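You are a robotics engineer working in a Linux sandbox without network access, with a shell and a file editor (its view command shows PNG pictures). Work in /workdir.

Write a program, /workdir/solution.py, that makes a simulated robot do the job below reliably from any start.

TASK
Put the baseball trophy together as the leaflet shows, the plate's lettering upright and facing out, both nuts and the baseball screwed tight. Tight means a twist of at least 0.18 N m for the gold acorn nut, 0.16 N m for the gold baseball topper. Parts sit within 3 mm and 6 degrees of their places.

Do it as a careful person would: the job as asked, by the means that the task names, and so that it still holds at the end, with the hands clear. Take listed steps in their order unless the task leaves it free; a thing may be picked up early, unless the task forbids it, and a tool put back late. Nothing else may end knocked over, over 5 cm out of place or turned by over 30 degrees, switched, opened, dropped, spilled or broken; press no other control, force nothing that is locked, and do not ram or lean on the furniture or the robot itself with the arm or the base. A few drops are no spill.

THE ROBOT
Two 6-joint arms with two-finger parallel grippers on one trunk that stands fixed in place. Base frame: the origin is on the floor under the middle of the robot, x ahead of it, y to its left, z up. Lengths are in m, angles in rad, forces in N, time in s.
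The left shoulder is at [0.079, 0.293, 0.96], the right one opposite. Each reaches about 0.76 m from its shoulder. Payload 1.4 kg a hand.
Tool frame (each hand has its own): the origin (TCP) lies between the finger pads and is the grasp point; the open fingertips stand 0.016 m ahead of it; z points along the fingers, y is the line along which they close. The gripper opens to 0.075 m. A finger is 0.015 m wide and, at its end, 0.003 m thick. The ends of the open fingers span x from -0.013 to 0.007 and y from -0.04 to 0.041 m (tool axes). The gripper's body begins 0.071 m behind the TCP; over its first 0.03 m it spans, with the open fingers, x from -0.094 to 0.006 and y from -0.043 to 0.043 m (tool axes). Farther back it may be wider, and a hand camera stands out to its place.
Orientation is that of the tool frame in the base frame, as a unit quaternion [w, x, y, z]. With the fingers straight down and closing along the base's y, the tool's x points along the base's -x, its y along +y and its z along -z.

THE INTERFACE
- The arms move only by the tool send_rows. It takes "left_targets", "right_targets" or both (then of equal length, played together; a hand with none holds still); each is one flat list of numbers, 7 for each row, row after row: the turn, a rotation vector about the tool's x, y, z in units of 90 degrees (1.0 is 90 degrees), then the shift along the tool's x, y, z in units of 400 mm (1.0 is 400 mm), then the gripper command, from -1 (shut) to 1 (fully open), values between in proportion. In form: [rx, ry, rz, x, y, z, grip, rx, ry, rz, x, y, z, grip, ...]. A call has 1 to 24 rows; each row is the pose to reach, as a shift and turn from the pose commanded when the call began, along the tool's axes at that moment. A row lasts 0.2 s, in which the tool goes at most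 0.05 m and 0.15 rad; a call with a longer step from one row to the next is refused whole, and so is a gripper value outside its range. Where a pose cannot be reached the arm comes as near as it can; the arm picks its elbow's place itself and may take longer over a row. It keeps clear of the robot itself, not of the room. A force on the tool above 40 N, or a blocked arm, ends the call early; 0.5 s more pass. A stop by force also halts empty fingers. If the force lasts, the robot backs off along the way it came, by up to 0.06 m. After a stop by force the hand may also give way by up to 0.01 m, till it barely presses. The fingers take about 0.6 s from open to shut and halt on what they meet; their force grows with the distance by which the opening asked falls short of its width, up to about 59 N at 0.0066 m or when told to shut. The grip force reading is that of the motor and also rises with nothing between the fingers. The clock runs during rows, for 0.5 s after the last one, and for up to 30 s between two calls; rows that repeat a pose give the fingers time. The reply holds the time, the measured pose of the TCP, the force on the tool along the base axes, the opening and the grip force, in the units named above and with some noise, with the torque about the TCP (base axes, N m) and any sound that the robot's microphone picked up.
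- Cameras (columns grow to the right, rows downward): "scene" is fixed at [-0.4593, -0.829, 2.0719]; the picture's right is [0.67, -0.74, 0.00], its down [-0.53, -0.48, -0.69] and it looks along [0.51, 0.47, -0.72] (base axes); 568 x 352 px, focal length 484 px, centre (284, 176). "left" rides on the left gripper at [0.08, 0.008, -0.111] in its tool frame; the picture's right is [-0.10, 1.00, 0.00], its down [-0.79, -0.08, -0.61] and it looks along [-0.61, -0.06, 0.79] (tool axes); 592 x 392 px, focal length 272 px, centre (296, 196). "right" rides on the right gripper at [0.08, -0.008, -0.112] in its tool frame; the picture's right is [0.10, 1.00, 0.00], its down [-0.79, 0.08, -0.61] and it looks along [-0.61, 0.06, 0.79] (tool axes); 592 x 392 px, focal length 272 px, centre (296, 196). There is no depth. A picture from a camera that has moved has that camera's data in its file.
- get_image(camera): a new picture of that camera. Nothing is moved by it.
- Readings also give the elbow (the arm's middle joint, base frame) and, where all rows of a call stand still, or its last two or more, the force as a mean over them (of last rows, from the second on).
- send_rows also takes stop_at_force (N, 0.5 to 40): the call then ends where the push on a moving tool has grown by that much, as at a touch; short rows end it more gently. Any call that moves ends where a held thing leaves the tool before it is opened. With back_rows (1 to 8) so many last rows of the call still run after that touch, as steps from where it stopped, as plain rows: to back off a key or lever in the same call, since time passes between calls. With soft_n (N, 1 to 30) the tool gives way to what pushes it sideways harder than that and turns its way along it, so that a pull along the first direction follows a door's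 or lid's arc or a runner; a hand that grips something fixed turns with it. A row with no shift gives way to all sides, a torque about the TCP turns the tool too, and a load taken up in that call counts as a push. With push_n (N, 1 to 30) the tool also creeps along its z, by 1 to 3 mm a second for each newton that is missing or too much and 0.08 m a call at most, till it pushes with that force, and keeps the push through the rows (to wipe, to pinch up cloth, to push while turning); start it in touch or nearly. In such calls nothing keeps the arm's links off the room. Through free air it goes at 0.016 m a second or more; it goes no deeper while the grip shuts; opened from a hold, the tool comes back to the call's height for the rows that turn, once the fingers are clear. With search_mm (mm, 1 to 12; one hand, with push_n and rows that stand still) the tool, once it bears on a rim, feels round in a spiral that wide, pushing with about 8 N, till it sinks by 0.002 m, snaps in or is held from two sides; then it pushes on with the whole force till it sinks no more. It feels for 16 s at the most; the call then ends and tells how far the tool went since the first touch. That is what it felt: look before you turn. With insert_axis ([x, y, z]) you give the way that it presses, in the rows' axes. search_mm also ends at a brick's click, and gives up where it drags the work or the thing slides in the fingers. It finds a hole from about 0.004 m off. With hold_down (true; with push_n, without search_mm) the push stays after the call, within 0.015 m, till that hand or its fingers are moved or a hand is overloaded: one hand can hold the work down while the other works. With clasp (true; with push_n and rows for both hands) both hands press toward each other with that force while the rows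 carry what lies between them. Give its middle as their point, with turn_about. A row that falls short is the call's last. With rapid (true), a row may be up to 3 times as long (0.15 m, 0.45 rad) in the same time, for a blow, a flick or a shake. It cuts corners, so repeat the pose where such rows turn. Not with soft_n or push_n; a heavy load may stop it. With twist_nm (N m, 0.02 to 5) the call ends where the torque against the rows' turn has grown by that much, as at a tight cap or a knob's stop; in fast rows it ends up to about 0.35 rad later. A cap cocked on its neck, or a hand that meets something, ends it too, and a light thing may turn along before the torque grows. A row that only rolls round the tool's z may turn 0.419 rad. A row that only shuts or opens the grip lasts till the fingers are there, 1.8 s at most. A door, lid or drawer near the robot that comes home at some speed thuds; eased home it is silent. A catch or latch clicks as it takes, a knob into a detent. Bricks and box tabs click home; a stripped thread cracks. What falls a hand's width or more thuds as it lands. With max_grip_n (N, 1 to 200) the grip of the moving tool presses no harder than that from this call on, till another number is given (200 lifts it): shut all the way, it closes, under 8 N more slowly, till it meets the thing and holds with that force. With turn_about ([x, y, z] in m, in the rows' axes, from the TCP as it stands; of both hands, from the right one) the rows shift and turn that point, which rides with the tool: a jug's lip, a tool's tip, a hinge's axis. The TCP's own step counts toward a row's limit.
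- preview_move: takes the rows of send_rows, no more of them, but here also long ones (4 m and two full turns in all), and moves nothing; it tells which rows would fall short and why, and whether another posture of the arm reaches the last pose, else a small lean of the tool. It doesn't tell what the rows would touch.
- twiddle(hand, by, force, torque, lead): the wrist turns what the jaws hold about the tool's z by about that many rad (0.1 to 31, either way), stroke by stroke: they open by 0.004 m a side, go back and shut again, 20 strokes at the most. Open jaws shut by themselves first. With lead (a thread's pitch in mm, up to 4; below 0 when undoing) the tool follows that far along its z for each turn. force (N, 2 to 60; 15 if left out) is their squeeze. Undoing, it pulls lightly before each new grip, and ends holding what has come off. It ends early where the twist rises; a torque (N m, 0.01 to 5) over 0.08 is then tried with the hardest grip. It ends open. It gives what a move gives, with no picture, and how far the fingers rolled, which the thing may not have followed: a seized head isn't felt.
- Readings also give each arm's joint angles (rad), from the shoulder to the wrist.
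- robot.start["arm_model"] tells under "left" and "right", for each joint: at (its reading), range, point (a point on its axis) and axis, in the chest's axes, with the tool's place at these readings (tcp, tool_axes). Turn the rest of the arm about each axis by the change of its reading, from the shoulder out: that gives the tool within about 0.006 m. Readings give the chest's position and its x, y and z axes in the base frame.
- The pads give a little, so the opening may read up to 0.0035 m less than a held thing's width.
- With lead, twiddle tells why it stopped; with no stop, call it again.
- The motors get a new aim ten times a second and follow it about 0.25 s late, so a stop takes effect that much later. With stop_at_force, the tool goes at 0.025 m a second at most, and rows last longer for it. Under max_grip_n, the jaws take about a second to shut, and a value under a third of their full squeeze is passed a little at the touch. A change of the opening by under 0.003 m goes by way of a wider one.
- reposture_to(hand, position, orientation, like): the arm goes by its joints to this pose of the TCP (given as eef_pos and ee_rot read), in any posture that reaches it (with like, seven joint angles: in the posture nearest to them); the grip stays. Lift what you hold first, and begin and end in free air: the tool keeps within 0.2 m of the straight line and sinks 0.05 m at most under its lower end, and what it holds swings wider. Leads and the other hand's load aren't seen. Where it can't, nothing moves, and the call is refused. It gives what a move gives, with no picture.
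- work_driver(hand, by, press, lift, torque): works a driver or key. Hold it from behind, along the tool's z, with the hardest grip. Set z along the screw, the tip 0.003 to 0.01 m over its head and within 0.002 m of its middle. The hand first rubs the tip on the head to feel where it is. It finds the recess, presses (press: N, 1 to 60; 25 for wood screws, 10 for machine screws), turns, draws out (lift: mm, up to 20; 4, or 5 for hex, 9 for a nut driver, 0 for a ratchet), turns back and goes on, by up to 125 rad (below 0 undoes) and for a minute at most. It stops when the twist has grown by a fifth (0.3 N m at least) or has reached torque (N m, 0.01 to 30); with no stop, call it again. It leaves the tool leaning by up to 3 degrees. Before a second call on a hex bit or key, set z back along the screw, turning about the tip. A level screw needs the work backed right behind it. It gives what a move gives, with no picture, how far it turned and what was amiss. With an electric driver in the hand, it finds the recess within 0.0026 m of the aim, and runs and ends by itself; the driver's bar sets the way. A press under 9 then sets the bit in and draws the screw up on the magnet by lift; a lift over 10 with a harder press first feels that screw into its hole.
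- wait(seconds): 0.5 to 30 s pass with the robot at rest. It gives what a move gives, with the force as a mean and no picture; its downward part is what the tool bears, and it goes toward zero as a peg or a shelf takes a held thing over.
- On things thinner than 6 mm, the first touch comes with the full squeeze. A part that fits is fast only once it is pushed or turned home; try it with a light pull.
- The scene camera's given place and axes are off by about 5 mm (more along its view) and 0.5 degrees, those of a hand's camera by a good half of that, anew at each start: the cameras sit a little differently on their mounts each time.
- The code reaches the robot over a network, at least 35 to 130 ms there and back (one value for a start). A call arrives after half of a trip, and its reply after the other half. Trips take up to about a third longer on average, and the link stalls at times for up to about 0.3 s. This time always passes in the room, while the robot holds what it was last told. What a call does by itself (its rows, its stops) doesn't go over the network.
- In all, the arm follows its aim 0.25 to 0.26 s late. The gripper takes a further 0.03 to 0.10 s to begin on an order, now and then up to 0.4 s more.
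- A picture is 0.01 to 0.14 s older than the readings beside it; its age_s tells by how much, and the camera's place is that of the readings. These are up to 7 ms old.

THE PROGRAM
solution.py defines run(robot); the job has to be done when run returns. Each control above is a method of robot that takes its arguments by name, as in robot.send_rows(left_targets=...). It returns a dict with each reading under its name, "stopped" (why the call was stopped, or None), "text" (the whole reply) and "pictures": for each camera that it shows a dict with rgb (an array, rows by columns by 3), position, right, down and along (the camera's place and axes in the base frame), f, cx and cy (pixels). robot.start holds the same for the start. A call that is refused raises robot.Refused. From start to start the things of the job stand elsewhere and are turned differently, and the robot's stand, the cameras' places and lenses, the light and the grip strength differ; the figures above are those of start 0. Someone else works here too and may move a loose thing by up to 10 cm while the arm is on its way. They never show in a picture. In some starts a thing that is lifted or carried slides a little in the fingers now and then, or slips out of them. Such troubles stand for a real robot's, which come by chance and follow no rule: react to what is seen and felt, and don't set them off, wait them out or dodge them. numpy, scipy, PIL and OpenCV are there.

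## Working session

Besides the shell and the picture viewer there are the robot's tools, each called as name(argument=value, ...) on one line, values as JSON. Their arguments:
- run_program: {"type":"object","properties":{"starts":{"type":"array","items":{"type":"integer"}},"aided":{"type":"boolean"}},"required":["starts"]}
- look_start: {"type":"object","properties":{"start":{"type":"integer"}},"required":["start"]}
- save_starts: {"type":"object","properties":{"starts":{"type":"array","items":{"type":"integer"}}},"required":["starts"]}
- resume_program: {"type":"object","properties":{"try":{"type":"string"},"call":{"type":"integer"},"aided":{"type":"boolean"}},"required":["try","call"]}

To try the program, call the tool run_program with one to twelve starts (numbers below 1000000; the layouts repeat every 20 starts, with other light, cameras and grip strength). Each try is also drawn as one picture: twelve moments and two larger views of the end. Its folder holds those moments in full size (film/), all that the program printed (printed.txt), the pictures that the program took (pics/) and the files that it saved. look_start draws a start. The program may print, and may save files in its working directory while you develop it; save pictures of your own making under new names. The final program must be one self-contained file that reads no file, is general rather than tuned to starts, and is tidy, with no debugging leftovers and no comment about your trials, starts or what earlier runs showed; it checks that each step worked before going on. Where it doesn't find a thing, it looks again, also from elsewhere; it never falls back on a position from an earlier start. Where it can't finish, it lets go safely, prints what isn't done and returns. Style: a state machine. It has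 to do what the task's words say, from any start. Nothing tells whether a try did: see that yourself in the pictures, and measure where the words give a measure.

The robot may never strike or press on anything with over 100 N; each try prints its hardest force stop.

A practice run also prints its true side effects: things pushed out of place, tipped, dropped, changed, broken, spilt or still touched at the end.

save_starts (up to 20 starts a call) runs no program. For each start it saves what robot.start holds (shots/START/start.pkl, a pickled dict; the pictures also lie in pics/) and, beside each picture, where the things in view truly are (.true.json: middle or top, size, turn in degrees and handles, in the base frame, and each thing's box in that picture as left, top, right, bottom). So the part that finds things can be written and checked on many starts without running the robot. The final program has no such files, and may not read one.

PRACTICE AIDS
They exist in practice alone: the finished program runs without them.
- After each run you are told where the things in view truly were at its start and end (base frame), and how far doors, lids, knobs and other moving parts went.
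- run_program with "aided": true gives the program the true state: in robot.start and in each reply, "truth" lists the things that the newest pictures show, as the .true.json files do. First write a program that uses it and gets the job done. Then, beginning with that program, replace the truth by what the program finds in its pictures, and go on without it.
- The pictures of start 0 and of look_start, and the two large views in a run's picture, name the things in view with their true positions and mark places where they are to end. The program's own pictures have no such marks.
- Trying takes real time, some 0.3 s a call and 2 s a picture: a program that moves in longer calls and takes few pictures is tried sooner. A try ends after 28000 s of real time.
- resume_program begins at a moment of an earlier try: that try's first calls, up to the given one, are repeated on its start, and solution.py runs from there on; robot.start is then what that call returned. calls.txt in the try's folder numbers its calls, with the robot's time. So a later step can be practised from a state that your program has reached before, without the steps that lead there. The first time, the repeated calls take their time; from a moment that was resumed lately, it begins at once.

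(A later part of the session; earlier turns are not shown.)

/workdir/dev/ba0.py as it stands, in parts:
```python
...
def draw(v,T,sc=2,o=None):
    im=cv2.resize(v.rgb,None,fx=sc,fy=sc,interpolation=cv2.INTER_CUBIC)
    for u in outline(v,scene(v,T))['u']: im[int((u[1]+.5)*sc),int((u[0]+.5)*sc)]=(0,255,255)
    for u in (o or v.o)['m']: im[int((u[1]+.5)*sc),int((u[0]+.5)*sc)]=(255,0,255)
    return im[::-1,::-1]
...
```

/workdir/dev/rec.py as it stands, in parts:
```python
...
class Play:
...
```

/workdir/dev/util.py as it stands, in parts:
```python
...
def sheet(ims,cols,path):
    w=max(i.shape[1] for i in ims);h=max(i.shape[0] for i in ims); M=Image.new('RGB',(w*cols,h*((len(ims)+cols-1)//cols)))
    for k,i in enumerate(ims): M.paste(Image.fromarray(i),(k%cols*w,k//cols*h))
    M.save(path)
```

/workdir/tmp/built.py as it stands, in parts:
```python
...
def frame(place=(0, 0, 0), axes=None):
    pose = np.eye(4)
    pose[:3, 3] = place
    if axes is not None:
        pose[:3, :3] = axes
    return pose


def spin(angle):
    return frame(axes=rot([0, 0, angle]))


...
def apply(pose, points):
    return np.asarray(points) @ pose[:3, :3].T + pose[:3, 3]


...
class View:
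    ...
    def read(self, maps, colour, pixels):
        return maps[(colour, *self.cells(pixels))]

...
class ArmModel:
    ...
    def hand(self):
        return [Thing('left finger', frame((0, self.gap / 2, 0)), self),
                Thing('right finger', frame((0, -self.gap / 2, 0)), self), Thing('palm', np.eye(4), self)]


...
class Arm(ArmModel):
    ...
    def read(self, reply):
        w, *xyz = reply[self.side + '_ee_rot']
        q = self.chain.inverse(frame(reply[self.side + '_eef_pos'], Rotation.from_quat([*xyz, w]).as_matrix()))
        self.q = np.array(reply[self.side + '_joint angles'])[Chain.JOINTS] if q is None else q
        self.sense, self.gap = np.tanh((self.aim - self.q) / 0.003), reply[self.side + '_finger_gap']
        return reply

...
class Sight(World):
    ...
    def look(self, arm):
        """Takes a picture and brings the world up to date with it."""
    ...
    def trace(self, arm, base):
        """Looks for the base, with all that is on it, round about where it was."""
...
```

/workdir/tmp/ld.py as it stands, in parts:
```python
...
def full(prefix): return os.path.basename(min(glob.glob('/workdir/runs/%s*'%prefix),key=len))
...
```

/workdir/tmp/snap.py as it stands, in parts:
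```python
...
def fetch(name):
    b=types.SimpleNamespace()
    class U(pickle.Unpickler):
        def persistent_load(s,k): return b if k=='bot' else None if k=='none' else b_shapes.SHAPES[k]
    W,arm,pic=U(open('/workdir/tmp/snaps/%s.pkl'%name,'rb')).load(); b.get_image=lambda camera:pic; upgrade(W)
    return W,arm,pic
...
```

run_program(starts=[7,11,12,13,21,22,20,24,25,26,30,34], aided=true)

```text
start 7: the program ran to its end; ended at 1480 s after 706 calls; force stops 0; side effects: none; picture: runs/031_start7/film.png
truly, at the start (base frame, m): lettered plate middle [0.459, 0.089, 0.744], turned -83.0 degrees; gold foot ring middle [0.692, 0.106, 0.728], turned 55.0 degrees; red column middle [0.643, 0.063, 0.762], turned -106.0 degrees; gold foot ring middle [0.489, -0.218, 0.728], turned 66.0 degrees; red column middle [0.408, -0.137, 0.762], turned -156.0 degrees; marble top slab middle [0.427, -0.361, 0.733], turned 63.0 degrees; gold acorn nut middle [0.454, 0.221, 0.74], turned -33.0 degrees; gold acorn nut middle [0.634, -0.348, 0.74], turned -77.0 degrees; gold baseball topper middle [0.409, -0.026, 0.763], turned 96.0 degrees; slotted block middle [0.459, 0.089, 0.726], turned -83.0 degrees; marble trophy base middle [0.575, -0.092, 0.796], turned -93.0 degrees
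truly, at the end (base frame, m): lettered plate middle [0.351, -0.188, 0.766], turned -99.0 degrees; gold foot ring middle [0.382, -0.255, 0.752], turned -73.0 degrees; red column middle [0.401, -0.133, 0.802], turned -145.0 degrees; red column middle [0.382, -0.256, 0.802], turned -166.0 degrees; marble top slab middle [0.391, -0.194, 0.858], turned 81.0 degrees; gold acorn nut middle [0.382, -0.255, 0.877], turned -157.0 degrees; gold acorn nut middle [0.4, -0.133, 0.877], turned -99.0 degrees; gold baseball topper middle [0.391, -0.194, 0.9], turned 72.0 degrees; marble trophy base middle [0.381, -0.192, 0.796], turned -99.0 degrees
706 follow r err [-4.6 -4.7 -2.5] [-0.2  0.9 -0.3] trim [0 0 0 0 0 0] F [-2.  3. -2.]
The trophy is together.

start 11: the program ran to its end; ended at 1420 s after 662 calls; force stops 0; side effects: none; picture: runs/031_start11/film.png
truly, at the start (base frame, m): lettered plate middle [0.438, -0.038, 0.744], turned -85.0 degrees; gold foot ring middle [0.591, -0.054, 0.728], turned 50.0 degrees; red column middle [0.635, 0.052, 0.762], turned -115.0 degrees; gold foot ring middle [0.428, -0.28, 0.728], turned 46.0 degrees; red column middle [0.676, -0.554, 0.762], turned 4.0 degrees; marble top slab middle [0.425, -0.466, 0.733], turned -166.0 degrees; gold acorn nut middle [0.437, 0.141, 0.74], turned -19.0 degrees; gold acorn nut middle [0.371, -0.232, 0.74], turned -109.0 degrees; gold baseball topper middle [0.488, 0.202, 0.763], turned -78.0 degrees; marble trophy base middle [0.539, -0.198, 0.796], turned -93.0 degrees; slotted block middle [0.438, -0.038, 0.726], turned -85.0 degrees; leaflet middle [0.813, -0.242, 0.853], turned -96.0 degrees
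truly, at the end (base frame, m): lettered plate middle [0.348, -0.199, 0.766], turned -96.0 degrees; gold foot ring middle [0.382, -0.264, 0.752], turned 29.0 degrees; red column middle [0.381, -0.265, 0.802], turned 160.0 degrees; gold foot ring middle [0.394, -0.141, 0.752], turned 45.0 degrees; red column middle [0.394, -0.14, 0.802], turned 43.0 degrees; marble top slab middle [0.387, -0.203, 0.858], turned -96.0 degrees; gold acorn nut middle [0.382, -0.264, 0.877], turned -34.0 degrees; gold acorn nut middle [0.395, -0.141, 0.877], turned -153.0 degrees; gold baseball topper middle [0.387, -0.203, 0.9], turned -129.0 degrees; folded grey jeans middle [0.586, 0.572, 0.76], turned -92.0 degrees; marble trophy base middle [0.378, -0.201, 0.796], turned -96.0 degrees; folded grey jeans middle [0.594, 0.573, 0.733], turned -95.0 degrees
662 follow r err [-2.4 -0.7  1.6] [-0.6  0.5 -0.1] trim [0 0 0 0 0 0] F [-1.  1. -2.]
The trophy is together.

start 12: the program ran to its end; ended at 1320 s after 603 calls; force stops 0; side effects: none; picture: runs/031_start12/film.png
truly, at the start (base frame, m): lettered plate middle [0.59, 0.043, 0.744], turned -54.0 degrees; gold foot ring middle [0.463, 0.019, 0.728], turned 30.0 degrees; red column middle [0.651, 0.088, 0.762], turned -66.0 degrees; gold foot ring middle [0.463, -0.334, 0.728], turned 73.0 degrees; red column middle [0.435, -0.473, 0.762], turned -31.0 degrees; marble top slab middle [0.394, -0.594, 0.733], turned -8.0 degrees; gold acorn nut middle [0.568, 0.217, 0.74], turned 109.0 degrees; gold acorn nut middle [0.363, -0.316, 0.74], turned -54.0 degrees; gold baseball topper middle [0.371, -0.086, 0.763], turned 12.0 degrees; folded grey jeans middle [0.55, 0.607, 0.76], turned -92.0 degrees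; folded grey jeans middle [0.558, 0.608, 0.733], turned -95.0 degrees
truly, at the end (base frame, m): lettered plate middle [0.325, -0.164, 0.766], turned -101.0 degrees; gold foot ring middle [0.353, -0.233, 0.752], turned -116.0 degrees; red column middle [0.352, -0.233, 0.802], turned -150.0 degrees; gold foot ring middle [0.375, -0.111, 0.752], turned 78.0 degrees; red column middle [0.375, -0.11, 0.802], turned 4.0 degrees; marble top slab middle [0.364, -0.171, 0.858], turned 80.0 degrees; gold acorn nut middle [0.353, -0.232, 0.877], turned -5.0 degrees; gold acorn nut middle [0.376, -0.111, 0.877], turned -41.0 degrees; gold baseball topper middle [0.364, -0.171, 0.9], turned -29.0 degrees; folded grey jeans middle [0.55, 0.607, 0.76], turned -92.0 degrees; folded grey jeans middle [0.558, 0.608, 0.733], turned -95.0 degrees
603 follow r err [-4.2 -1.9 -1.8] [ 0.2  0.7 -0. ] trim [0 0 0 0 0 0] F [-0.  3. -2.]
The trophy is together.

start 13: the program ran to its end; ended at 1474 s after 679 calls; force stops 0; side effects: none; picture: runs/031_start13/film.png
truly, at the start (base frame, m): lettered plate middle [0.43, 0.02, 0.744], turned -124.0 degrees; gold foot ring middle [0.554, 0.127, 0.728], turned 21.0 degrees; red column middle [0.736, 0.123, 0.762], turned 53.0 degrees; gold foot ring middle [0.561, -0.292, 0.728], turned 52.0 degrees; red column middle [0.358, -0.255, 0.762], turned 61.0 degrees; marble top slab middle [0.494, -0.359, 0.733], turned -58.0 degrees; gold acorn nut middle [0.513, 0.066, 0.74], turned -63.0 degrees; gold acorn nut middle [0.644, -0.324, 0.74], turned 10.0 degrees; gold baseball topper middle [0.486, 0.313, 0.763], turned 172.0 degrees; slotted block middle [0.43, 0.02, 0.726], turned -124.0 degrees;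 marble trophy base middle [0.575, -0.091, 0.796], turned -93.0 degrees
truly, at the end (base frame, m): lettered plate middle [0.372, -0.158, 0.766], turned -96.0 degrees; gold foot ring middle [0.407, -0.224, 0.752], turned -14.0 degrees; gold foot ring middle [0.417, -0.1, 0.752], turned -28.0 degrees; red column middle [0.417, -0.1, 0.802], turned 40.0 degrees; marble top slab middle [0.411, -0.162, 0.858], turned -95.0 degrees; gold baseball topper middle [0.411, -0.162, 0.9], turned 77.0 degrees
679 follow r err [ 0.2 -1.3 -0.8] [0.4 0.2 0.1] trim [0 0 0 0 0 0] F [ 0.  3. -1.]
The trophy is together.

start 21: the program ran to its end; ended at 1491 s after 706 calls; force stops 0; side effects: none; picture: runs/031_start21/film.png
truly, at the start (base frame, m): lettered plate middle [0.565, 0.189, 0.744], turned -100.0 degrees; gold foot ring middle [0.639, 0.144, 0.728], turned 49.0 degrees; red column middle [0.767, 0.2, 0.762], turned 161.0 degrees; gold foot ring middle [0.459, -0.218, 0.728], turned 74.0 degrees; red column middle [0.564, -0.294, 0.762], turned -96.0 degrees; marble top slab middle [0.485, -0.413, 0.733], turned 175.0 degrees; gold acorn nut middle [0.513, 0.3, 0.74], turned 53.0 degrees; gold acorn nut middle [0.668, -0.272, 0.74], turned -39.0 degrees; gold baseball topper middle [0.455, 0.112, 0.763], turned -143.0 degrees; slotted block middle [0.565, 0.189, 0.726], turned -100.0 degrees
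truly, at the end (base frame, m): lettered plate middle [0.392, -0.199, 0.766], turned -83.0 degrees; gold foot ring middle [0.438, -0.256, 0.752], turned -38.0 degrees; gold foot ring middle [0.424, -0.132, 0.752], turned 52.0 degrees; red column middle [0.425, -0.132, 0.802], turned -179.0 degrees; marble top slab middle [0.431, -0.193, 0.858], turned -84.0 degrees; gold acorn nut middle [0.439, -0.255, 0.877], turned 32.0 degrees; gold acorn nut middle [0.424, -0.132, 0.877], turned -41.0 degrees; gold baseball topper middle [0.431, -0.193, 0.9], turned -179.0 degrees
706 follow r err [-1.6 -1.4  1.2] [-0.1 -0.2 -0.5] trim [0 0 0 0 0 0] F [ 1.  1. -1.]
The trophy is together.

start 22: the program ran to its end; ended at 1815 s after 922 calls; force stops 0; side effects: none; picture: runs/031_start22/film.png
truly, at the start (base frame, m): lettered plate middle [0.395, 0.182, 0.744], turned -93.0 degrees; gold foot ring middle [0.55, 0.197, 0.728], turned 13.0 degrees; red column middle [0.609, 0.155, 0.762], turned 140.0 degrees; gold foot ring middle [0.544, -0.179, 0.728], turned 35.0 degrees; red column middle [0.411, -0.41, 0.762], turned 146.0 degrees; marble top slab middle [0.479, -0.308, 0.733], turned -47.0 degrees; gold acorn nut middle [0.41, 0.305, 0.74], turned -108.0 degrees; gold acorn nut middle [0.375, -0.147, 0.74], turned 104.0 degrees; gold baseball topper middle [0.418, 0.418, 0.763], turned -67.0 degrees; marble trophy base middle [0.504, -0.021, 0.796], turned -93.0 degrees; slotted block middle [0.395, 0.182, 0.726], turned -93.0 degrees
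truly, at the end (base frame, m): lettered plate middle [0.322, 0.007, 0.766], turned -105.0 degrees; gold foot ring middle [0.378, 0.056, 0.752], turned -106.0 degrees; red column middle [0.377, 0.055, 0.802], turned 107.0 degrees; gold foot ring middle [0.344, -0.064, 0.752], turned -57.0 degrees; red column middle [0.344, -0.063, 0.802], turned 164.0 degrees; marble top slab middle [0.361, -0.005, 0.858], turned 75.0 degrees; gold acorn nut middle [0.378, 0.056, 0.877], turned -164.0 degrees; gold acorn nut middle [0.345, -0.064, 0.877], turned 109.0 degrees; gold baseball topper middle [0.361, -0.005, 0.9], turned -97.0 degrees
922 follow l err [-2.2  1.2 -1. ] [-0.3  0.4  0.1] trim [0 0 0 0 0 0] F [-0. -2. -2.]
The trophy is together.

start 20: the program ran to its end; ended at 1524 s after 744 calls; force stops 0; side effects: none; picture: runs/031_start20/film.png
truly, at the start (base frame, m): lettered plate middle [0.498, 0.199, 0.744], turned -96.0 degrees; gold foot ring middle [0.58, 0.159, 0.728], turned 45.0 degrees; red column middle [0.378, 0.017, 0.762], turned 5.0 degrees; gold foot ring middle [0.64, -0.207, 0.728], turned 26.0 degrees; red column middle [0.399, -0.412, 0.762], turned 90.0 degrees; marble top slab middle [0.487, -0.272, 0.733], turned -62.0 degrees; gold acorn nut middle [0.55, 0.285, 0.74], turned -123.0 degrees; gold acorn nut middle [0.376, -0.19, 0.74], turned -166.0 degrees; gold baseball topper middle [0.665, 0.188, 0.763], turned -119.0 degrees; marble trophy base middle [0.575, -0.021, 0.796], turned -93.0 degrees; slotted block middle [0.498, 0.199, 0.726], turned -96.0 degrees
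truly, at the end (base frame, m): lettered plate middle [0.362, -0.193, 0.766], turned -93.0 degrees; gold foot ring middle [0.399, -0.256, 0.752], turned -17.0 degrees; red column middle [0.398, -0.257, 0.802], turned -47.0 degrees; gold foot ring middle [0.404, -0.132, 0.752], turned 86.0 degrees; red column middle [0.404, -0.132, 0.802], turned 104.0 degrees; marble top slab middle [0.401, -0.195, 0.858], turned -93.0 degrees; gold acorn nut middle [0.404, -0.132, 0.877], turned 152.0 degrees; gold baseball topper middle [0.401, -0.195, 0.9], turned -148.0 degrees; marble trophy base middle [0.391, -0.194, 0.796], turned -93.0 degrees
744 follow r err [-1.3 -4.6 -0.4] [-0.4  0.1 -0.2] trim [0 0 0 0 0 0] F [ 1. -1. -1.]
The trophy is together.

start 24: the program ran to its end; ended at 1314 s after 608 calls; force stops 0; side effects: none; picture: runs/031_start24/film.png
truly, at the start (base frame, m): lettered plate middle [0.444, 0.198, 0.744], turned -109.0 degrees; gold foot ring middle [0.625, 0.123, 0.728], turned 15.0 degrees; red column middle [0.505, 0.387, 0.762], turned -172.0 degrees; gold foot ring middle [0.508, -0.28, 0.728], turned 22.0 degrees; red column middle [0.433, -0.165, 0.762], turned 106.0 degrees; marble top slab middle [0.428, -0.444, 0.733], turned 28.0 degrees; gold acorn nut middle [0.468, 0.065, 0.74], turned -103.0 degrees; gold acorn nut middle [0.615, -0.241, 0.74], turned 86.0 degrees; gold baseball topper middle [0.653, 0.277, 0.763], turned -91.0 degrees; slotted block middle [0.444, 0.198, 0.726], turned -109.0 degrees
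truly, at the end (base frame, m): lettered plate middle [0.332, -0.206, 0.766], turned -94.0 degrees; gold foot ring middle [0.368, -0.271, 0.752], turned -4.0 degrees; red column middle [0.368, -0.27, 0.802], turned 72.0 degrees; gold foot ring middle [0.377, -0.146, 0.752], turned 18.0 degrees; red column middle [0.376, -0.147, 0.802], turned 88.0 degrees; marble top slab middle [0.372, -0.208, 0.858], turned 86.0 degrees; gold acorn nut middle [0.377, -0.147, 0.877], turned -55.0 degrees; gold acorn nut middle [0.368, -0.27, 0.877], turned 58.0 degrees; gold baseball topper middle [0.372, -0.208, 0.9], turned -170.0 degrees; marble trophy base middle [0.363, -0.208, 0.796], turned -94.0 degrees; slotted block middle [0.444, 0.198, 0.726], turned -109.0 degrees
608 follow r err [-1.   0.1  0.8] [-0.1  0.1 -0. ] trim [0 0 0 0 0 0] F [ 3. -3.  1.]
The trophy is together.

start 25: the program ran to its end; ended at 1967 s after 1022 calls; force stops 0; side effects: none; picture: runs/031_start25/film.png
truly, at the start (base frame, m): lettered plate middle [0.437, 0.12, 0.744], turned -113.0 degrees; gold foot ring middle [0.627, 0.099, 0.728], turned 66.0 degrees; red column middle [0.394, 0.033, 0.762], turned -94.0 degrees; gold foot ring middle [0.435, -0.231, 0.728], turned 61.0 degrees; red column middle [0.427, -0.421, 0.762], turned -115.0 degrees; marble top slab middle [0.336, -0.317, 0.733], turned 98.0 degrees; gold acorn nut middle [0.568, 0.049, 0.74], turned 107.0 degrees; gold acorn nut middle [0.55, -0.321, 0.74], turned -44.0 degrees; gold baseball topper middle [0.488, 0.237, 0.763], turned 100.0 degrees; slotted block middle [0.437, 0.12, 0.726], turned -113.0 degrees; marble trophy base middle [0.504, -0.092, 0.796], turned -93.0 degrees
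truly, at the end (base frame, m): lettered plate middle [0.301, -0.112, 0.766], turned -97.0 degrees; gold foot ring middle [0.334, -0.177, 0.752], turned -77.0 degrees; gold foot ring middle [0.348, -0.055, 0.752], turned 83.0 degrees; red column middle [0.347, -0.054, 0.802], turned -95.0 degrees; marble top slab middle [0.34, -0.116, 0.858], turned 83.0 degrees; gold acorn nut middle [0.348, -0.055, 0.877], turned -136.0 degrees; gold baseball topper middle [0.34, -0.116, 0.9], turned 56.0 degrees; folded grey jeans middle [0.55, 0.678, 0.76], turned -92.0 degrees; folded grey jeans middle [0.558, 0.679, 0.733], turned -95.0 degrees
1022 follow r err [-2.6 -0.4 -2.5] [ 0.2  0.3 -0.1] trim [0 0 0 0 0 0] F [-2.  2. -2.]
The trophy is together.

start 26: the program ran to its end; ended at 1385 s after 675 calls; force stops 0; side effects: none; picture: runs/031_start26/film.png
truly, at the start (base frame, m): lettered plate middle [0.376, 0.044, 0.744], turned -105.0 degrees; gold foot ring middle [0.438, -0.021, 0.728], turned 51.0 degrees; red column middle [0.358, -0.124, 0.762], turned 50.0 degrees; gold foot ring middle [0.401, -0.376, 0.728], turned 16.0 degrees; red column middle [0.636, -0.521, 0.762], turned 116.0 degrees; marble top slab middle [0.303, -0.478, 0.733], turned -106.0 degrees; gold acorn nut middle [0.543, 0.156, 0.74], turned -82.0 degrees; gold acorn nut middle [0.467, -0.544, 0.74], turned -157.0 degrees; gold baseball topper middle [0.586, 0.073, 0.763], turned -118.0 degrees; marble trophy base middle [0.468, -0.198, 0.796], turned -93.0 degrees; folded grey jeans middle [0.515, 0.572, 0.76], turned -92.0 degrees; folded grey jeans middle [0.523, 0.573, 0.733], turned -95.0 degrees; leaflet middle [0.745, -0.213, 0.853], turned -94.0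 degrees; slotted block middle [0.376, 0.044, 0.726], turned -105.0 degrees
truly, at the end (base frame, m): lettered plate middle [0.284, -0.111, 0.766], turned -124.0 degrees; gold foot ring middle [0.282, -0.185, 0.752], turned 2.0 degrees; red column middle [0.282, -0.184, 0.802], turned 101.0 degrees; marble top slab middle [0.317, -0.133, 0.858], turned -124.0 degrees; gold acorn nut middle [0.282, -0.185, 0.877], turned 130.0 degrees; gold baseball topper middle [0.317, -0.133, 0.9], turned -170.0 degrees
675 follow r err [ 0.1  0.5 -1.6] [0.3 0.3 0.1] trim [0 0 0 0 0 0] F [-1.  1. -2.]
The trophy is together.

start 30: the program ran to its end; ended at 1338 s after 621 calls; force stops 0; side effects: none; picture: runs/031_start30/film.png
truly, at the start (base frame, m): lettered plate middle [0.391, 0.22, 0.744], turned -68.0 degrees; gold foot ring middle [0.525, 0.178, 0.728], turned 55.0 degrees; red column middle [0.441, 0.114, 0.762], turned -42.0 degrees; gold foot ring middle [0.555, -0.202, 0.728], turned 54.0 degrees; red column middle [0.557, -0.281, 0.762], turned 44.0 degrees; marble top slab middle [0.375, -0.239, 0.733], turned -69.0 degrees; gold acorn nut middle [0.382, 0.083, 0.74], turned -38.0 degrees; gold acorn nut middle [0.61, -0.318, 0.74], turned -68.0 degrees; gold baseball topper middle [0.448, 0.415, 0.763], turned 38.0 degrees; slotted block middle [0.391, 0.22, 0.726], turned -68.0 degrees; marble trophy base middle [0.504, -0.021, 0.796], turned -93.0 degrees
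truly, at the end (base frame, m): lettered plate middle [0.302, -0.158, 0.766], turned -94.0 degrees; gold foot ring middle [0.337, -0.223, 0.752], turned -85.0 degrees; red column middle [0.337, -0.223, 0.802], turned -94.0 degrees; gold foot ring middle [0.346, -0.099, 0.752], turned -38.0 degrees; red column middle [0.345, -0.098, 0.802], turned 143.0 degrees; marble top slab middle [0.341, -0.16, 0.858], turned -94.0 degrees; gold acorn nut middle [0.346, -0.099, 0.877], turned 174.0 degrees; gold acorn nut middle [0.337, -0.223, 0.877], turned -100.0 degrees; gold baseball topper middle [0.341, -0.16, 0.9], turned -43.0 degrees; slotted block middle [0.388, 0.219, 0.726], turned -68.0 degrees; marble trophy base middle [0.332, -0.16, 0.796], turned -94.0 degrees
621 follow r err [-0.8  0.5 -1.9] [ 0.3  0.5 -0.2] trim [0 0 0 0 0 0] F [-1.  4. -2.]
The trophy is together.

start 34: the program ran to its end; ended at 1301 s after 630 calls; force stops 0; side effects: none; picture: runs/031_start34/film.png
truly, at the start (base frame, m): lettered plate middle [0.38, -0.01, 0.744], turned -125.0 degrees; gold foot ring middle [0.468, 0.028, 0.728], turned 58.0 degrees; red column middle [0.582, 0.138, 0.762], turned 50.0 degrees; gold foot ring middle [0.488, -0.342, 0.728], turned 34.0 degrees; red column middle [0.547, -0.401, 0.762], turned -170.0 degrees; marble top slab middle [0.385, -0.442, 0.733], turned -86.0 degrees; gold acorn nut middle [0.58, 0.024, 0.74], turned 67.0 degrees; gold acorn nut middle [0.574, -0.458, 0.74], turned 153.0 degrees; gold baseball topper middle [0.441, 0.284, 0.763], turned 88.0 degrees; slotted block middle [0.38, -0.01, 0.726], turned -125.0 degrees; marble trophy base middle [0.504, -0.162, 0.796], turned -93.0 degrees
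truly, at the end (base frame, m): lettered plate middle [0.304, -0.182, 0.766], turned -94.0 degrees; red column middle [0.339, -0.248, 0.802], turned -47.0 degrees; gold foot ring middle [0.348, -0.124, 0.752], turned -30.0 degrees; red column middle [0.348, -0.123, 0.802], turned 140.0 degrees; marble top slab middle [0.343, -0.185, 0.858], turned -94.0 degrees; gold acorn nut middle [0.34, -0.248, 0.877], turned 11.0 degrees; gold baseball topper middle [0.343, -0.185, 0.9], turned 55.0 degrees; folded grey jeans middle [0.558, 0.608, 0.733], turned -95.0 degrees; marble trophy base middle [0.334, -0.185, 0.796], turned -94.0 degrees
630 follow r err [-1.2 -1.9 -1.6] [-0.2  0.6 -0.4] trim [0 0 0 0 0 0] F [-2.  2. -1.]
The trophy is together.
```

```bash
cd /workdir; cat > tmp/sum.sh <<'E'
#!/bin/bash
# sum.sh RUNPREFIX : the states and troubles of each try, in short
for r in /workdir/runs/$1*; do
  echo -n "$(basename $r): "
  awk '/^== /{ if($3=="fetch"){ printf "%s%s%s ", ($(NF-2)=="mount"||$(NF-3)=="mount"?toupper(substr($4,1,2)):substr($4,1,2)), substr($5,1,1), "" } else if($3=="search"||$3=="stow"||$3=="give_up"){printf "<%s@%s> ", $3,$2}; n=$2 } /^Trouble/{printf "\n    !!%s:%s\n    ", n, substr($0,9)} /^Not |^Traceback|Error/{print}' $r/trace.txt; echo
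done
E
chmod +x tmp/sum.sh; tmp/sum.sh 031
```

```text
031_start11: nur rir 
    !!39: the ring is not where it should be
    <search@42> bar pll <search@147> RIr rir RIr cor COr col COr slr NUr nul NUr tor TOr 
031_start12: tor bar PLl <search@119> rir RIr cor col COr SLr nur nul NUr TOr 
031_start13: cor bar PLr rir rir RIr cor col COr SLr nur nur nur NUr tol tor TOr 
031_start20: slr nur bar pll rir RIr ril RIr COr COr slr NUr nul NUr 
    !!492: the nut is not where it should be
    <search@506> tol tor 
031_start21: rir bar pll RIr ril RIr COr col COr SLr nur NUr nul NUr tor TOr 
031_start22: bar PLr 
    !!60: the plate does not go on
    <search@223> RIl RIr col COl COr slr sll 
    !!472: the slab is not where it should be
    <search@477> slr <search@497> sll 
    !!512: the left arm was held up
    <search@515> sll SLl NUl NUr 
    !!709: the fingers missed the nut
    <search@717> 
    !!719: the right arm was held up
    <search@743> tol 
    !!849: the topper is not where it should be
    <search@898> 
031_start24: cor bar pll RIr ril RIr COr col COr slr NUr nur NUr tol tor 
031_start25: rir bar PLr 
    !!78: the plate does not go on
    <search@236> 
    !!241: the plate does not go on
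    <search@389> RIr ril <search@501> RIr COr COr SLr NUr nur NUr tol TOr 
031_start26: cor bar PLl rir RIr cor cor COr SLr nur 
    !!301: the nut is not where it should be
    <search@383> nul NUr tol TOr 
031_start30: slr bar PLl <search@120> rir ril RIr cor col COr SLr nur nur NUr tol TOr 
031_start34: bar PLr RIr RIr COr col COr SLr NUr nur NUr tor 
    !!518: the topper is not where it should be
    <search@523> tor TOr 
031_start7: <search@22> rir cor slr bar pll <search@177> RIr tor 
    !!203: the topper is not where it should be
    <search@206> col ril RIr COr COr SLr nur NUr nul NUr <search@595> tor TOr 
```

```bash
cd /workdir; cat > tmp/show.sh <<'E'
show () { awk -v a=$2 -v b=$3 '{n=($1=="=="?$2:($1=="!"?$2:$1)); if(n+0>0) c=n+0; if(c>=a&&c<=b) print}' /workdir/runs/${R:-031}_start$1/trace.txt | cut -c1-${W:-130}; }
E
source tmp/show.sh; show 22 48 100 | grep -v "follow" | head -70
```

```text
48 look r ba0.89 co0.96 ri1.00 
== 48 choose
== 48 fetch plate right [0.4  0.18] tilt 34 mount [0.31 0.  ]
51 look r bl0.88 pl0.82 to0.77 ri1.00 nu1.00 
53 look r bl0.94 pl0.80 to0.77 ri1.00 
56 settle r err [-0.8  0.4  0.1] [-0.3  0.1  0.1] trim [ 0  5 -9  6 -3 -1] F [-1. -1.  0.]
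58 grip gap 1.9 54.1
60 look r bl0.00 pl0.98 ri1.00 nu1.00 | held [25.3 -0.  30.5] [ -0.4  -0.4 -92.2]
== 60 mount
63 look r ba0.81 bl0.20 co0.96 ri1.00 | held [25.4 -0.  30.8] [ -0.5   0.2 -93.7]
66 settle r err [2.9 2.  1.2] [ 0.1 -0.1 -0. ] trim [-1 -3 -4  1 -3 -1] F [1. 1. 2.]
67 look r ba0.84 bl0.20 co0.92 ri0.96 | held [25.4 -0.  30.8] [  0.3   0.1 -93.6]
69 settle r err [-0.2 -0.2  1.1] [ 0.  -0.2  0.3] trim [ 0  0 -3 -3 -4 -2] F [0. 0. 1.]
70 look r ba0.82 bl0.18 co0.94 ri0.91 | held [25.4 -0.  30.7] [  0.2  -0.1 -93.2]
73 settle r err [0.4 0.  1.4] [ 0.   0.1 -0.1] trim [-2 -5  0 -1 -5 -1] F [ 1. -0.  1.]
74 look r ba0.84 bl0.18 co0.94 ri0.91 | held [25.4 -0.  30.8] [  0.1   0.2 -93.6]
76 settle r err [ 0.3 -0.2 -1.1] [-0.1 -0.   0. ] trim [-1 -2 -3  0 -5 -2] F [1. 1. 1.]
   over plate [ 0.3 -0.3 12.9] lean 0.2
78 look r ba0.87 bl0.18 co0.96 ri0.96 | held [25.2 -0.1 30.5] [  0.1   0.  -93.5]
   over plate [-1.   0.6  9. ] lean 0.1
80 look r ba0.84 bl0.18 co0.96 ri0.91 | held [25.2 -0.1 30.5] [ -0.3   0.1 -93.5]
83 settle r err [-0.9  0.7  0.2] [ 0.1  0.  -0.2] trim [-1 -2 -8  5 -3 -5] F [1. 0. 2.]
84 look r ba0.86 bl0.17 co0.96 | held [25.2 -0.1 30.6] [  0.1   0.3 -93.8]
87 settle r err [-0.1  0.5 -0.9] [-0.1 -0.   0. ] trim [ 0 -1 -3 -1 -4 -2] F [ 0. -0.  1.]
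88 look r ba0.85 bl0.17 co0.96 ri0.86 | held [25.2 -0.  30.6] [ -0.1   0.1 -93.5]
91 settle r err [ 1.5 -1.2 -2. ] [ 0.2 -0.1 -0. ] trim [ 0 -3 -4  1 -2  1] F [ 0. -1.  2.]
92 look r ba0.84 bl0.21 co0.94 ri0.92 | held [25.1 -0.  30.5] [  0.2   0.3 -93.5]
   over plate [-0.5 -0.4 12.6] lean 0.3
94 look r ba0.86 bl0.20 co0.98 ri0.88 | held [25.1 -0.  30.5] [ -0.2  -0.3 -93.7]
   over plate [-0.2 -0.8  4.6] lean 0.3
96 look r ba0.86 bl0.18 co0.94 ri0.90 | held [25.  -0.1 30.5] [  0.1  -0.2 -93.7]
99 settle r err [0.6 0.5 0.2] [-0.1  0.1 -0.1] trim [ 3 -2 -5  2  0  3] F [ 2. -0.  1.]
100 look r ba0.85 bl0.18 co0.96 ri0.91 | held [25.1 -0.  30.6] [ -0.2   0.1 -93.7]
```

```bash
cd /workdir; source tmp/show.sh; cat > tmp/t26.py <<'E'
from ld import *
# t26.py RUN lo hi KIND: the true place of a part relative to the true base at each picture, next to the program's
run=full(sys.argv[1]); bot=Play(run); lo,hi=map(int,sys.argv[2:4]); L=open('/workdir/runs/%s/trace.txt'%run).read().split('\n')
for i,l in enumerate(L):
    w=l.split()
    if len(w)>2 and w[1]=='look' and lo<=int(w[0])<=hi and L[i+1].startswith('   over') :
        n=int(w[0]); tr=next(bot.log[k][2]['truth'] for k in range(n,0,-1) if bot.log[k][2].get('truth'))
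        b=[t for t in tr if KIND.get(t['name'])=='base']; p=[t for t in tr if KIND.get(t['name'])==sys.argv[4]]
        s=''
        if b and p:
            B=frame(b[0]['centre'])@spin((b[0]['yaw']+90)*DEG); s=[(np.round(apply(inv(B),t['centre'])*1000),t['yaw']-b[0]['yaw'],t['tilt']) for t in p]
        f=bot.log[n-1][2]; print(n,L[i+1].strip(),s,[np.round(f[s+'_force']) for s in ('left','right') if s[0]==w[2]],L[i-1][L[i-1].find('err'):][:22])
E
python tmp/t26.py 031_start22 60 260 plate; python tmp/t26.py 031_start25 78 430 plate
```

```text
78 over plate [-1.   0.6  9. ] lean 0.1 [(array([-31.,   1., -22.]), 0.0, 0)] [array([ 0., -3.,  7.])] err [ 0.6 -0.3  6.5] [
92 over plate [-0.5 -0.4 12.6] lean 0.3 [(array([-31.,   1., -18.]), 0.0, 0)] [array([ 0., -1.,  2.])] err [ 1.5 -1.2 -2. ] [
94 over plate [-0.2 -0.8  4.6] lean 0.3 [(array([-31.,  -0., -26.]), -1.0, 1)] [array([-0., -1.,  2.])] err [ 1.2 -1.2  3. ] [
111 over plate [-1.6  0.8  9.5] lean 0.1 [(array([-32.,   2., -21.]), 0.0, 0)] [array([ 1., -2.,  7.])] err [-0.3  0.7  6.9] [
130 over plate [-1.4  0.8  9.6] lean 0.3 [(array([-32.,   2., -21.]), -1.0, 1)] [array([ 1., -3.,  9.])] err [-0.6 -0.7  7.7] [
144 over plate [-1.6 -0.7 14.8] lean 0.2 [(array([-32.,  -0., -16.]), -1.0, 1)] [array([0., 0., 2.])] err [ 1.  -1.3  0. ] [
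146 over plate [0.6 6.5 9.4] lean 1.3 [(array([-31.,   7., -21.]), -1.0, 0)] [array([ 1., -1.,  6.])] err [2.9 4.8 9.1] [ 0.
164 over plate [-2.1  0.2  9.2] lean 0.4 [(array([-32.,   2., -20.]), 0.0, 2)] [array([-2., -2.,  8.])] err [-0.8 -0.   6.9] [
183 over plate [-4.5  0.3  9.3] lean 0.7 [(array([-35.,   1., -20.]), -1.0, 2)] [array([-2., -2.,  6.])] err [-2.5 -1.1  7.4] [
202 over plate [ 0.7 -0.7  5.9] lean 0.3 [(array([-30.,   1., -24.]), -1.0, 4)] [array([-0.,  0.,  6.])] err [3.  0.2 4.9] [-0.
215 over plate [0.8 0.2 5.2] lean 0.2 [(array([-29.,   2., -24.]), -1.0, 4)] [array([-1., -0.,  5.])] err [ 0.8 -0.9  5.3] [
219 over plate [-2.2  1.1 15.5] lean 0.3 [(array([-32.,   2., -14.]), 0.0, 4)] [array([-1.,  1.,  1.])] err [ 0.8 -0.2 -0. ] [
221 over plate [-3.4 -0.8 10.1] lean 0.3 [(array([-34.,   1., -19.]), -1.0, 4)] [array([-1., -1.,  8.])] err [-0.4 -1.8  9.7] [
234 over plate [-0.4  0.6 13.1] lean 0.6 [(array([-31.,   2., -15.]), -1.0, 3)] [array([1., 0., 2.])] err [ 1.6 -0.4 -0.5] [
236 over plate [-2.4  0.5  9.5] lean 0.5 [(array([-33.,   2., -20.]), -1.0, 2)] [array([-0., -1.,  8.])] err [-0.5 -0.6  7.2] [
240 over plate [-0.5  0.4 15. ] lean 0.4 [(array([-31.,   2., -13.]), -1.0, 3)] [array([ 1., -0.,  2.])] err [ 0.3 -0.2  1.4] [
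242 over plate [-2.3 -1.3  9.4] lean 0.5 [(array([-33.,  -0., -20.]), -1.0, 2)] [array([-0., -2.,  8.])] err [-1.4 -1.9  9. ] [
98 over plate [-3.9  0.8  8.4] lean 0.6 [(array([-34.,   2., -21.]), 0.0, 1)] [array([-4., -5., 14.])] err [-2.2  0.4 10.3] [
117 over plate [-2.2  0.7  8.4] lean 0.2 [(array([-32.,   2., -21.]), 0.0, 0)] [array([-1., -3., 11.])] err [-0.6 -0.1  6.8] [
130 over plate [-1.4  1.   8.5] lean 0.2 [(array([-31.,   3., -21.]), 0.0, 0)] [array([-2., -3., 10.])] err [0.  0.9 7.7] [ 0.
141 over plate [-1.3  1.5  8.5] lean 0.1 [(array([-31.,   3., -21.]), 0.0, 0)] [array([-4., -4., 10.])] err [-0.3  0.   7.6] [
155 over plate [-2.1  0.6 14.3] lean 0.1 [(array([-32.,   2., -21.]), 0.0, 0)] [array([-2., -5., 17.])] err [ 0.2  0.3 13.6] [
170 over plate [ 1.2  2.9 13.8] lean 1.0 [(array([-29.,   5., -22.]), 0.0, 1)] [array([-4., -4., 14.])] err [ 1.4  2.1 12.4] [
189 over plate [ 1.4  7.1 13.6] lean 1.3 [(array([-30.,   9., -22.]), 0.0, 2)] [array([-4., -5., 15.])] err [ 2.7  4.1 12.6] [
206 over plate [-1.7 -0.8 14.3] lean 0.3 [(array([-32.,   1., -21.]), -1.0, 1)] [array([-3., -4., 18.])] err [ 0.4 -0.2 13.5] [
218 over plate [ 1.   0.8 14.6] lean 0.2 [(array([-29.,   3., -21.]), 0.0, 0)] [array([ 1., -2.,  4.])] err [ 0.9 -0.5  0.1] [
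220 over plate [ 1.8  3.3 13.9] lean 0.7 [(array([-28.,   6., -22.]), -1.0, 1)] [array([-4., -6., 17.])] err [ 1.9  1.2 13.4] [
234 over plate [-3.1  1.4 14.4] lean 0.2 [(array([-33.,   3., -21.]), 0.0, 0)] [array([-3., -6., 19.])] err [-0.3  0.1 13.7] [
258 over plate [ 1.8  5.9 14.1] lean 1.1 [(array([-28.,   9., -22.]), 0.0, 1)] [array([-2., -5., 17.])] err [ 3.1  4.4 13.6] [
274 over plate [-2.   0.3 14.4] lean 0.6 [(array([-32.,   1., -21.]), 0.0, 1)] [array([-1., -6., 22.])] err [-0.3 -0.7 13.5] [
291 over plate [-1.7  1.5 14.4] lean 0.5 [(array([-32.,   2., -21.]), -1.0, 1)] [array([-2., -5., 20.])] err [-0.   1.1 13.9] [
306 over plate [-0.3 -1.2  6. ] lean 0.9 [(array([-30.,   0., -30.]), 0.0, 1)] [array([-2., -4., 12.])] err [ 0.6 -2.3  4.8] [
315 over plate [-1.  -0.4 14.2] lean 0.4 [(array([-31.,   1., -22.]), 0.0, 0)] [array([ 1., -3.,  6.])] err [ 1.5 -0.7 -0.3] [
317 over plate [-0.3 -1.4  5.4] lean 0.8 [(array([-30.,   0., -30.]), 0.0, 0)] [array([-0., -4., 13.])] err [ 1.7 -1.4  5.1] [
333 over plate [ 1.3  3.8 13.4] lean 1.1 [(array([-29.,   5., -22.]), 0.0, 2)] [array([-2., -5., 16.])] err [ 1.6  2.9 12.1] [
341 over plate [-0.3  2.1 14.2] lean 0.3 [(array([-30.,   3., -21.]), 0.0, 1)] [array([-0., -2.,  6.])] err [ 1.3 -0.2 -0.3] [
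343 over plate [ 1.6  6.7 13.7] lean 0.9 [(array([-29.,   8., -22.]), -1.0, 2)] [array([-3., -5., 17.])] err [ 2.8  3.8 12.7] [
359 over plate [-1.3  0.9 14.4] lean 0.4 [(array([-31.,   2., -21.]), -1.0, 0)] [array([-3., -5., 20.])] err [ 0.7  1.1 14. ] [
372 over plate [ 2.   4.6 14.1] lean 0.7 [(array([-28.,   6., -21.]), 0.0, 1)] [array([-2., -6., 18.])] err [ 1.6  2.9 13.2] [
387 over plate [-3.4  2.2 10.2] lean 0.9 [(array([-33.,   3., -21.]), -1.0, 1)] [array([-3., -2., 12.])] err [0.2 0.9 9.4] [-0.
406 over plate [ 2.   4.9 12. ] lean 0.9 [(array([-28.,   7., -21.]), 0.0, 0)] [array([-2., -3., 14.])] err [ 3.3  3.4 11.8] [
424 over plate [ 2.1  4.1 12. ] lean 0.8 [(array([-28.,   6., -21.]), 0.0, 0)] [array([-3., -3., 11.])] err [ 3.6  2.4 10. ] [
```

```bash
cd /workdir; cat > tmp/t27.py <<'E'
import glob,sys,re,collections
# calls and presses used by each mount
res=collections.defaultdict(list)
for r in sorted(sum((glob.glob('/workdir/runs/%s_*/trace.txt'%p) for p in sys.argv[1:]),[])):
    L=open(r).read().split('\n'); heads=[i for i,l in enumerate(L) if l.startswith('== ')]
    for i,j in zip(heads,heads[1:]):
        if L[i].split()[2]=='mount':
            ov=[k for k in range(i,j) if L[k].startswith('   over') and ' look ' in L[k-1] and ' follow ' in L[k-2]]
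            if ov: res[L[ov[0]].split()[1]].append((len(ov),r.split('/')[3]))
for k,v in res.items(): print(k,sorted(collections.Counter(n for n,_ in v).items()),[ (n,r[2:].replace('_start',':')) for n,r in v if n>2])
E
python tmp/t27.py 030 031; cat > tmp/t28.py <<'E'
from ld import *
# bias of the plate's place over the slot at its first pictures
for run in sorted(sum((glob.glob('/workdir/runs/%s_*'%p) for p in sys.argv[1:]),[])):
    run=os.path.basename(run); bot=Play(run); L=open('/workdir/runs/%s/trace.txt'%run).read().split('\n'); out=[]
    for i,l in enumerate(L[:-1]):
        w=l.split()
        if len(w)>2 and w[1]=='look' and L[i+1].startswith('   over plate') and 'held' in l:
            n=int(w[0]); tr=next(bot.log[k][2]['truth'] for k in range(n,0,-1) if bot.log[k][2].get('truth'))
            b=[t for t in tr if KIND.get(t['name'])=='base']; p=[t for t in tr if KIND.get(t['name'])=='plate']
            if b and p:
                B=frame(b[0]['centre'])@spin((b[0]['yaw']+90)*DEG); true=apply(inv(B),p[0]['centre'])*1000+(30.3,0,30)
                est=np.array(L[i+1].split('[')[1].split(']')[0].split(),float)@B[:3,:3]; out.append((w[2],l.split('held')[1][:18],true,est-true))
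    if out: print(run,out[0][0],out[0][1],'true',np.round(out[0][2],1),'est-true',np.round(np.mean([o[3] for o in out[:4]],0),1),len(out))
E
python tmp/t28.py 030 031
```

```text
plate [(1, 11), (2, 3), (3, 4), (4, 3), (6, 2), (10, 3)] [(3, '0:22'), (4, '1:11'), (4, '1:13'), (4, '1:21'), (10, '1:22'), (6, '1:22'), (10, '1:25'), (10, '1:25'), (3, '1:25'), (3, '1:30'), (6, '1:34'), (3, '1:7')]
ring [(1, 44), (2, 1)] []
column [(1, 43), (2, 1)] []
slab [(1, 20), (3, 1)] [(3, '1:25')]
nut [(1, 39), (2, 1)] []
topper [(1, 19), (2, 1)] []
030_start11 l  [14.7  0.2 34.8]  true [ 0.2 -0.1  1. ] est-true [-0.5 -0.4 -2.9] 1
030_start12 l  [20.6  0.1 40.3]  true [ 0.2  0.9 16. ] est-true [-0.2 -0.6 -1.8] 3
030_start13 r  [13.2 -0.  31. ]  true [ 0.2  0.9 -0. ] est-true [-0.3 -1.5  2.1] 1
030_start15 l  [15.9  0.1 34.6]  true [ 0.2  0.4 14. ] est-true [-0.3 -0.3 -0.6] 2
030_start18 l  [16.3  0.2 32.6]  true [-0.7 -0.6 16. ] est-true [ 0.6  0.4 -0.3] 2
030_start19 l  [15.5  0.2 30.8]  true [0.2 0.9 1. ] est-true [-0.  -1.3 -1.3] 1
030_start22 r  [24.6  0.1 28.7]  true [-0.3  6.9  9. ] est-true [ 0.  -0.5  0.3] 3
030_start23 r  [17.6 -0.3 33.9]  true [ 0.2  0.4 -0. ] est-true [ 0.1 -1.1  1.3] 1
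030_start7 l  [13.7  0.2 31.6]  true [ 1.3 -0.5 13. ] est-true [-0.7  0.6  0.6] 2
030_start8 l  [17.1  0.1 33. ]  true [ 1.3 -0.5 14. ] est-true [-0.6  0.6  0.6] 2
030_start9 r  [38.3  0.2  9.8]  true [ 0.3 -0.6  1. ] est-true [-0.3  2.5 -0.7] 1
031_start11 l  [23.8  0.3 27.6]  true [ 0.3 -1.1  7. ] est-true [-0.1  0.4 -0.2] 4
031_start12 l  [20.6  0.2 39.8]  true [-2.9  2.3 10. ] est-true [ 0.3 -0.8 -3.1] 2
031_start13 r  [13.7  0.  30.7]  true [-0.9  2.4 11. ] est-true [ 0.  -2.8  2.5] 6
031_start20 l  [18.4  0.2 32. ]  true [ 0.3 -1.6 -0. ] est-true [ 0.   0.2 -1.2] 1
031_start21 l  [34.8  0.2 26.6]  true [ 0.7 -3.4  7. ] est-true [-0.6  0.1 -1.5] 4
031_start22 r  [25.2 -0.1 30.5]  true [-0.8  0.8  8. ] est-true [ 0.3 -0.8  0.7] 21
031_start24 l  [18.3  0.  35.8]  true [ 0.1  1.9 15. ] est-true [ 0.4 -2.6 -2.2] 3
031_start25 r  [17.2 -0.1 35.6]  true [-3.9  2.2  9. ] est-true [-0.4 -1.9 -0.5] 26
031_start26 l  [16.7  0.2 32.2]  true [-0.8  0.4 15. ] est-true [0.5 0.4 0.2] 2
031_start30 l  [16.   0.1 32.5]  true [ 0.3 -0.6  8. ] est-true [-0.4  0.5  0.8] 4
031_start34 r  [15.1  0.1 35.2]  true [-1.8  0.8  9. ] est-true [-0.2 -1.4 -0.1] 6
031_start7 l  [16.1  0.1 33.1]  true [ 0.3 -0.6  7. ] est-true [-0.2 -0.   0.2] 5
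```

```bash
cd /workdir/tmp; python snap.py 031_start25 70,96,155,317 ; python - <<'E'
from snap import *
ims=[]
for name in sorted(f[:-4] for f in os.listdir('snaps') if f.startswith('031_start25')):
    W,arm,pic=fetch(name); W.look(arm); print(name)
    ims.append(draw(np.clip(W.view.image,0,255).astype(np.uint8),W.view,W.things+arm.hand(),sc=4,crop=(200,30,400,260)))
sheet(ims[:4],2,'/workdir/tmp/a.png')
E
```

```text
031_start25_155
031_start25_317
031_start25_70
```

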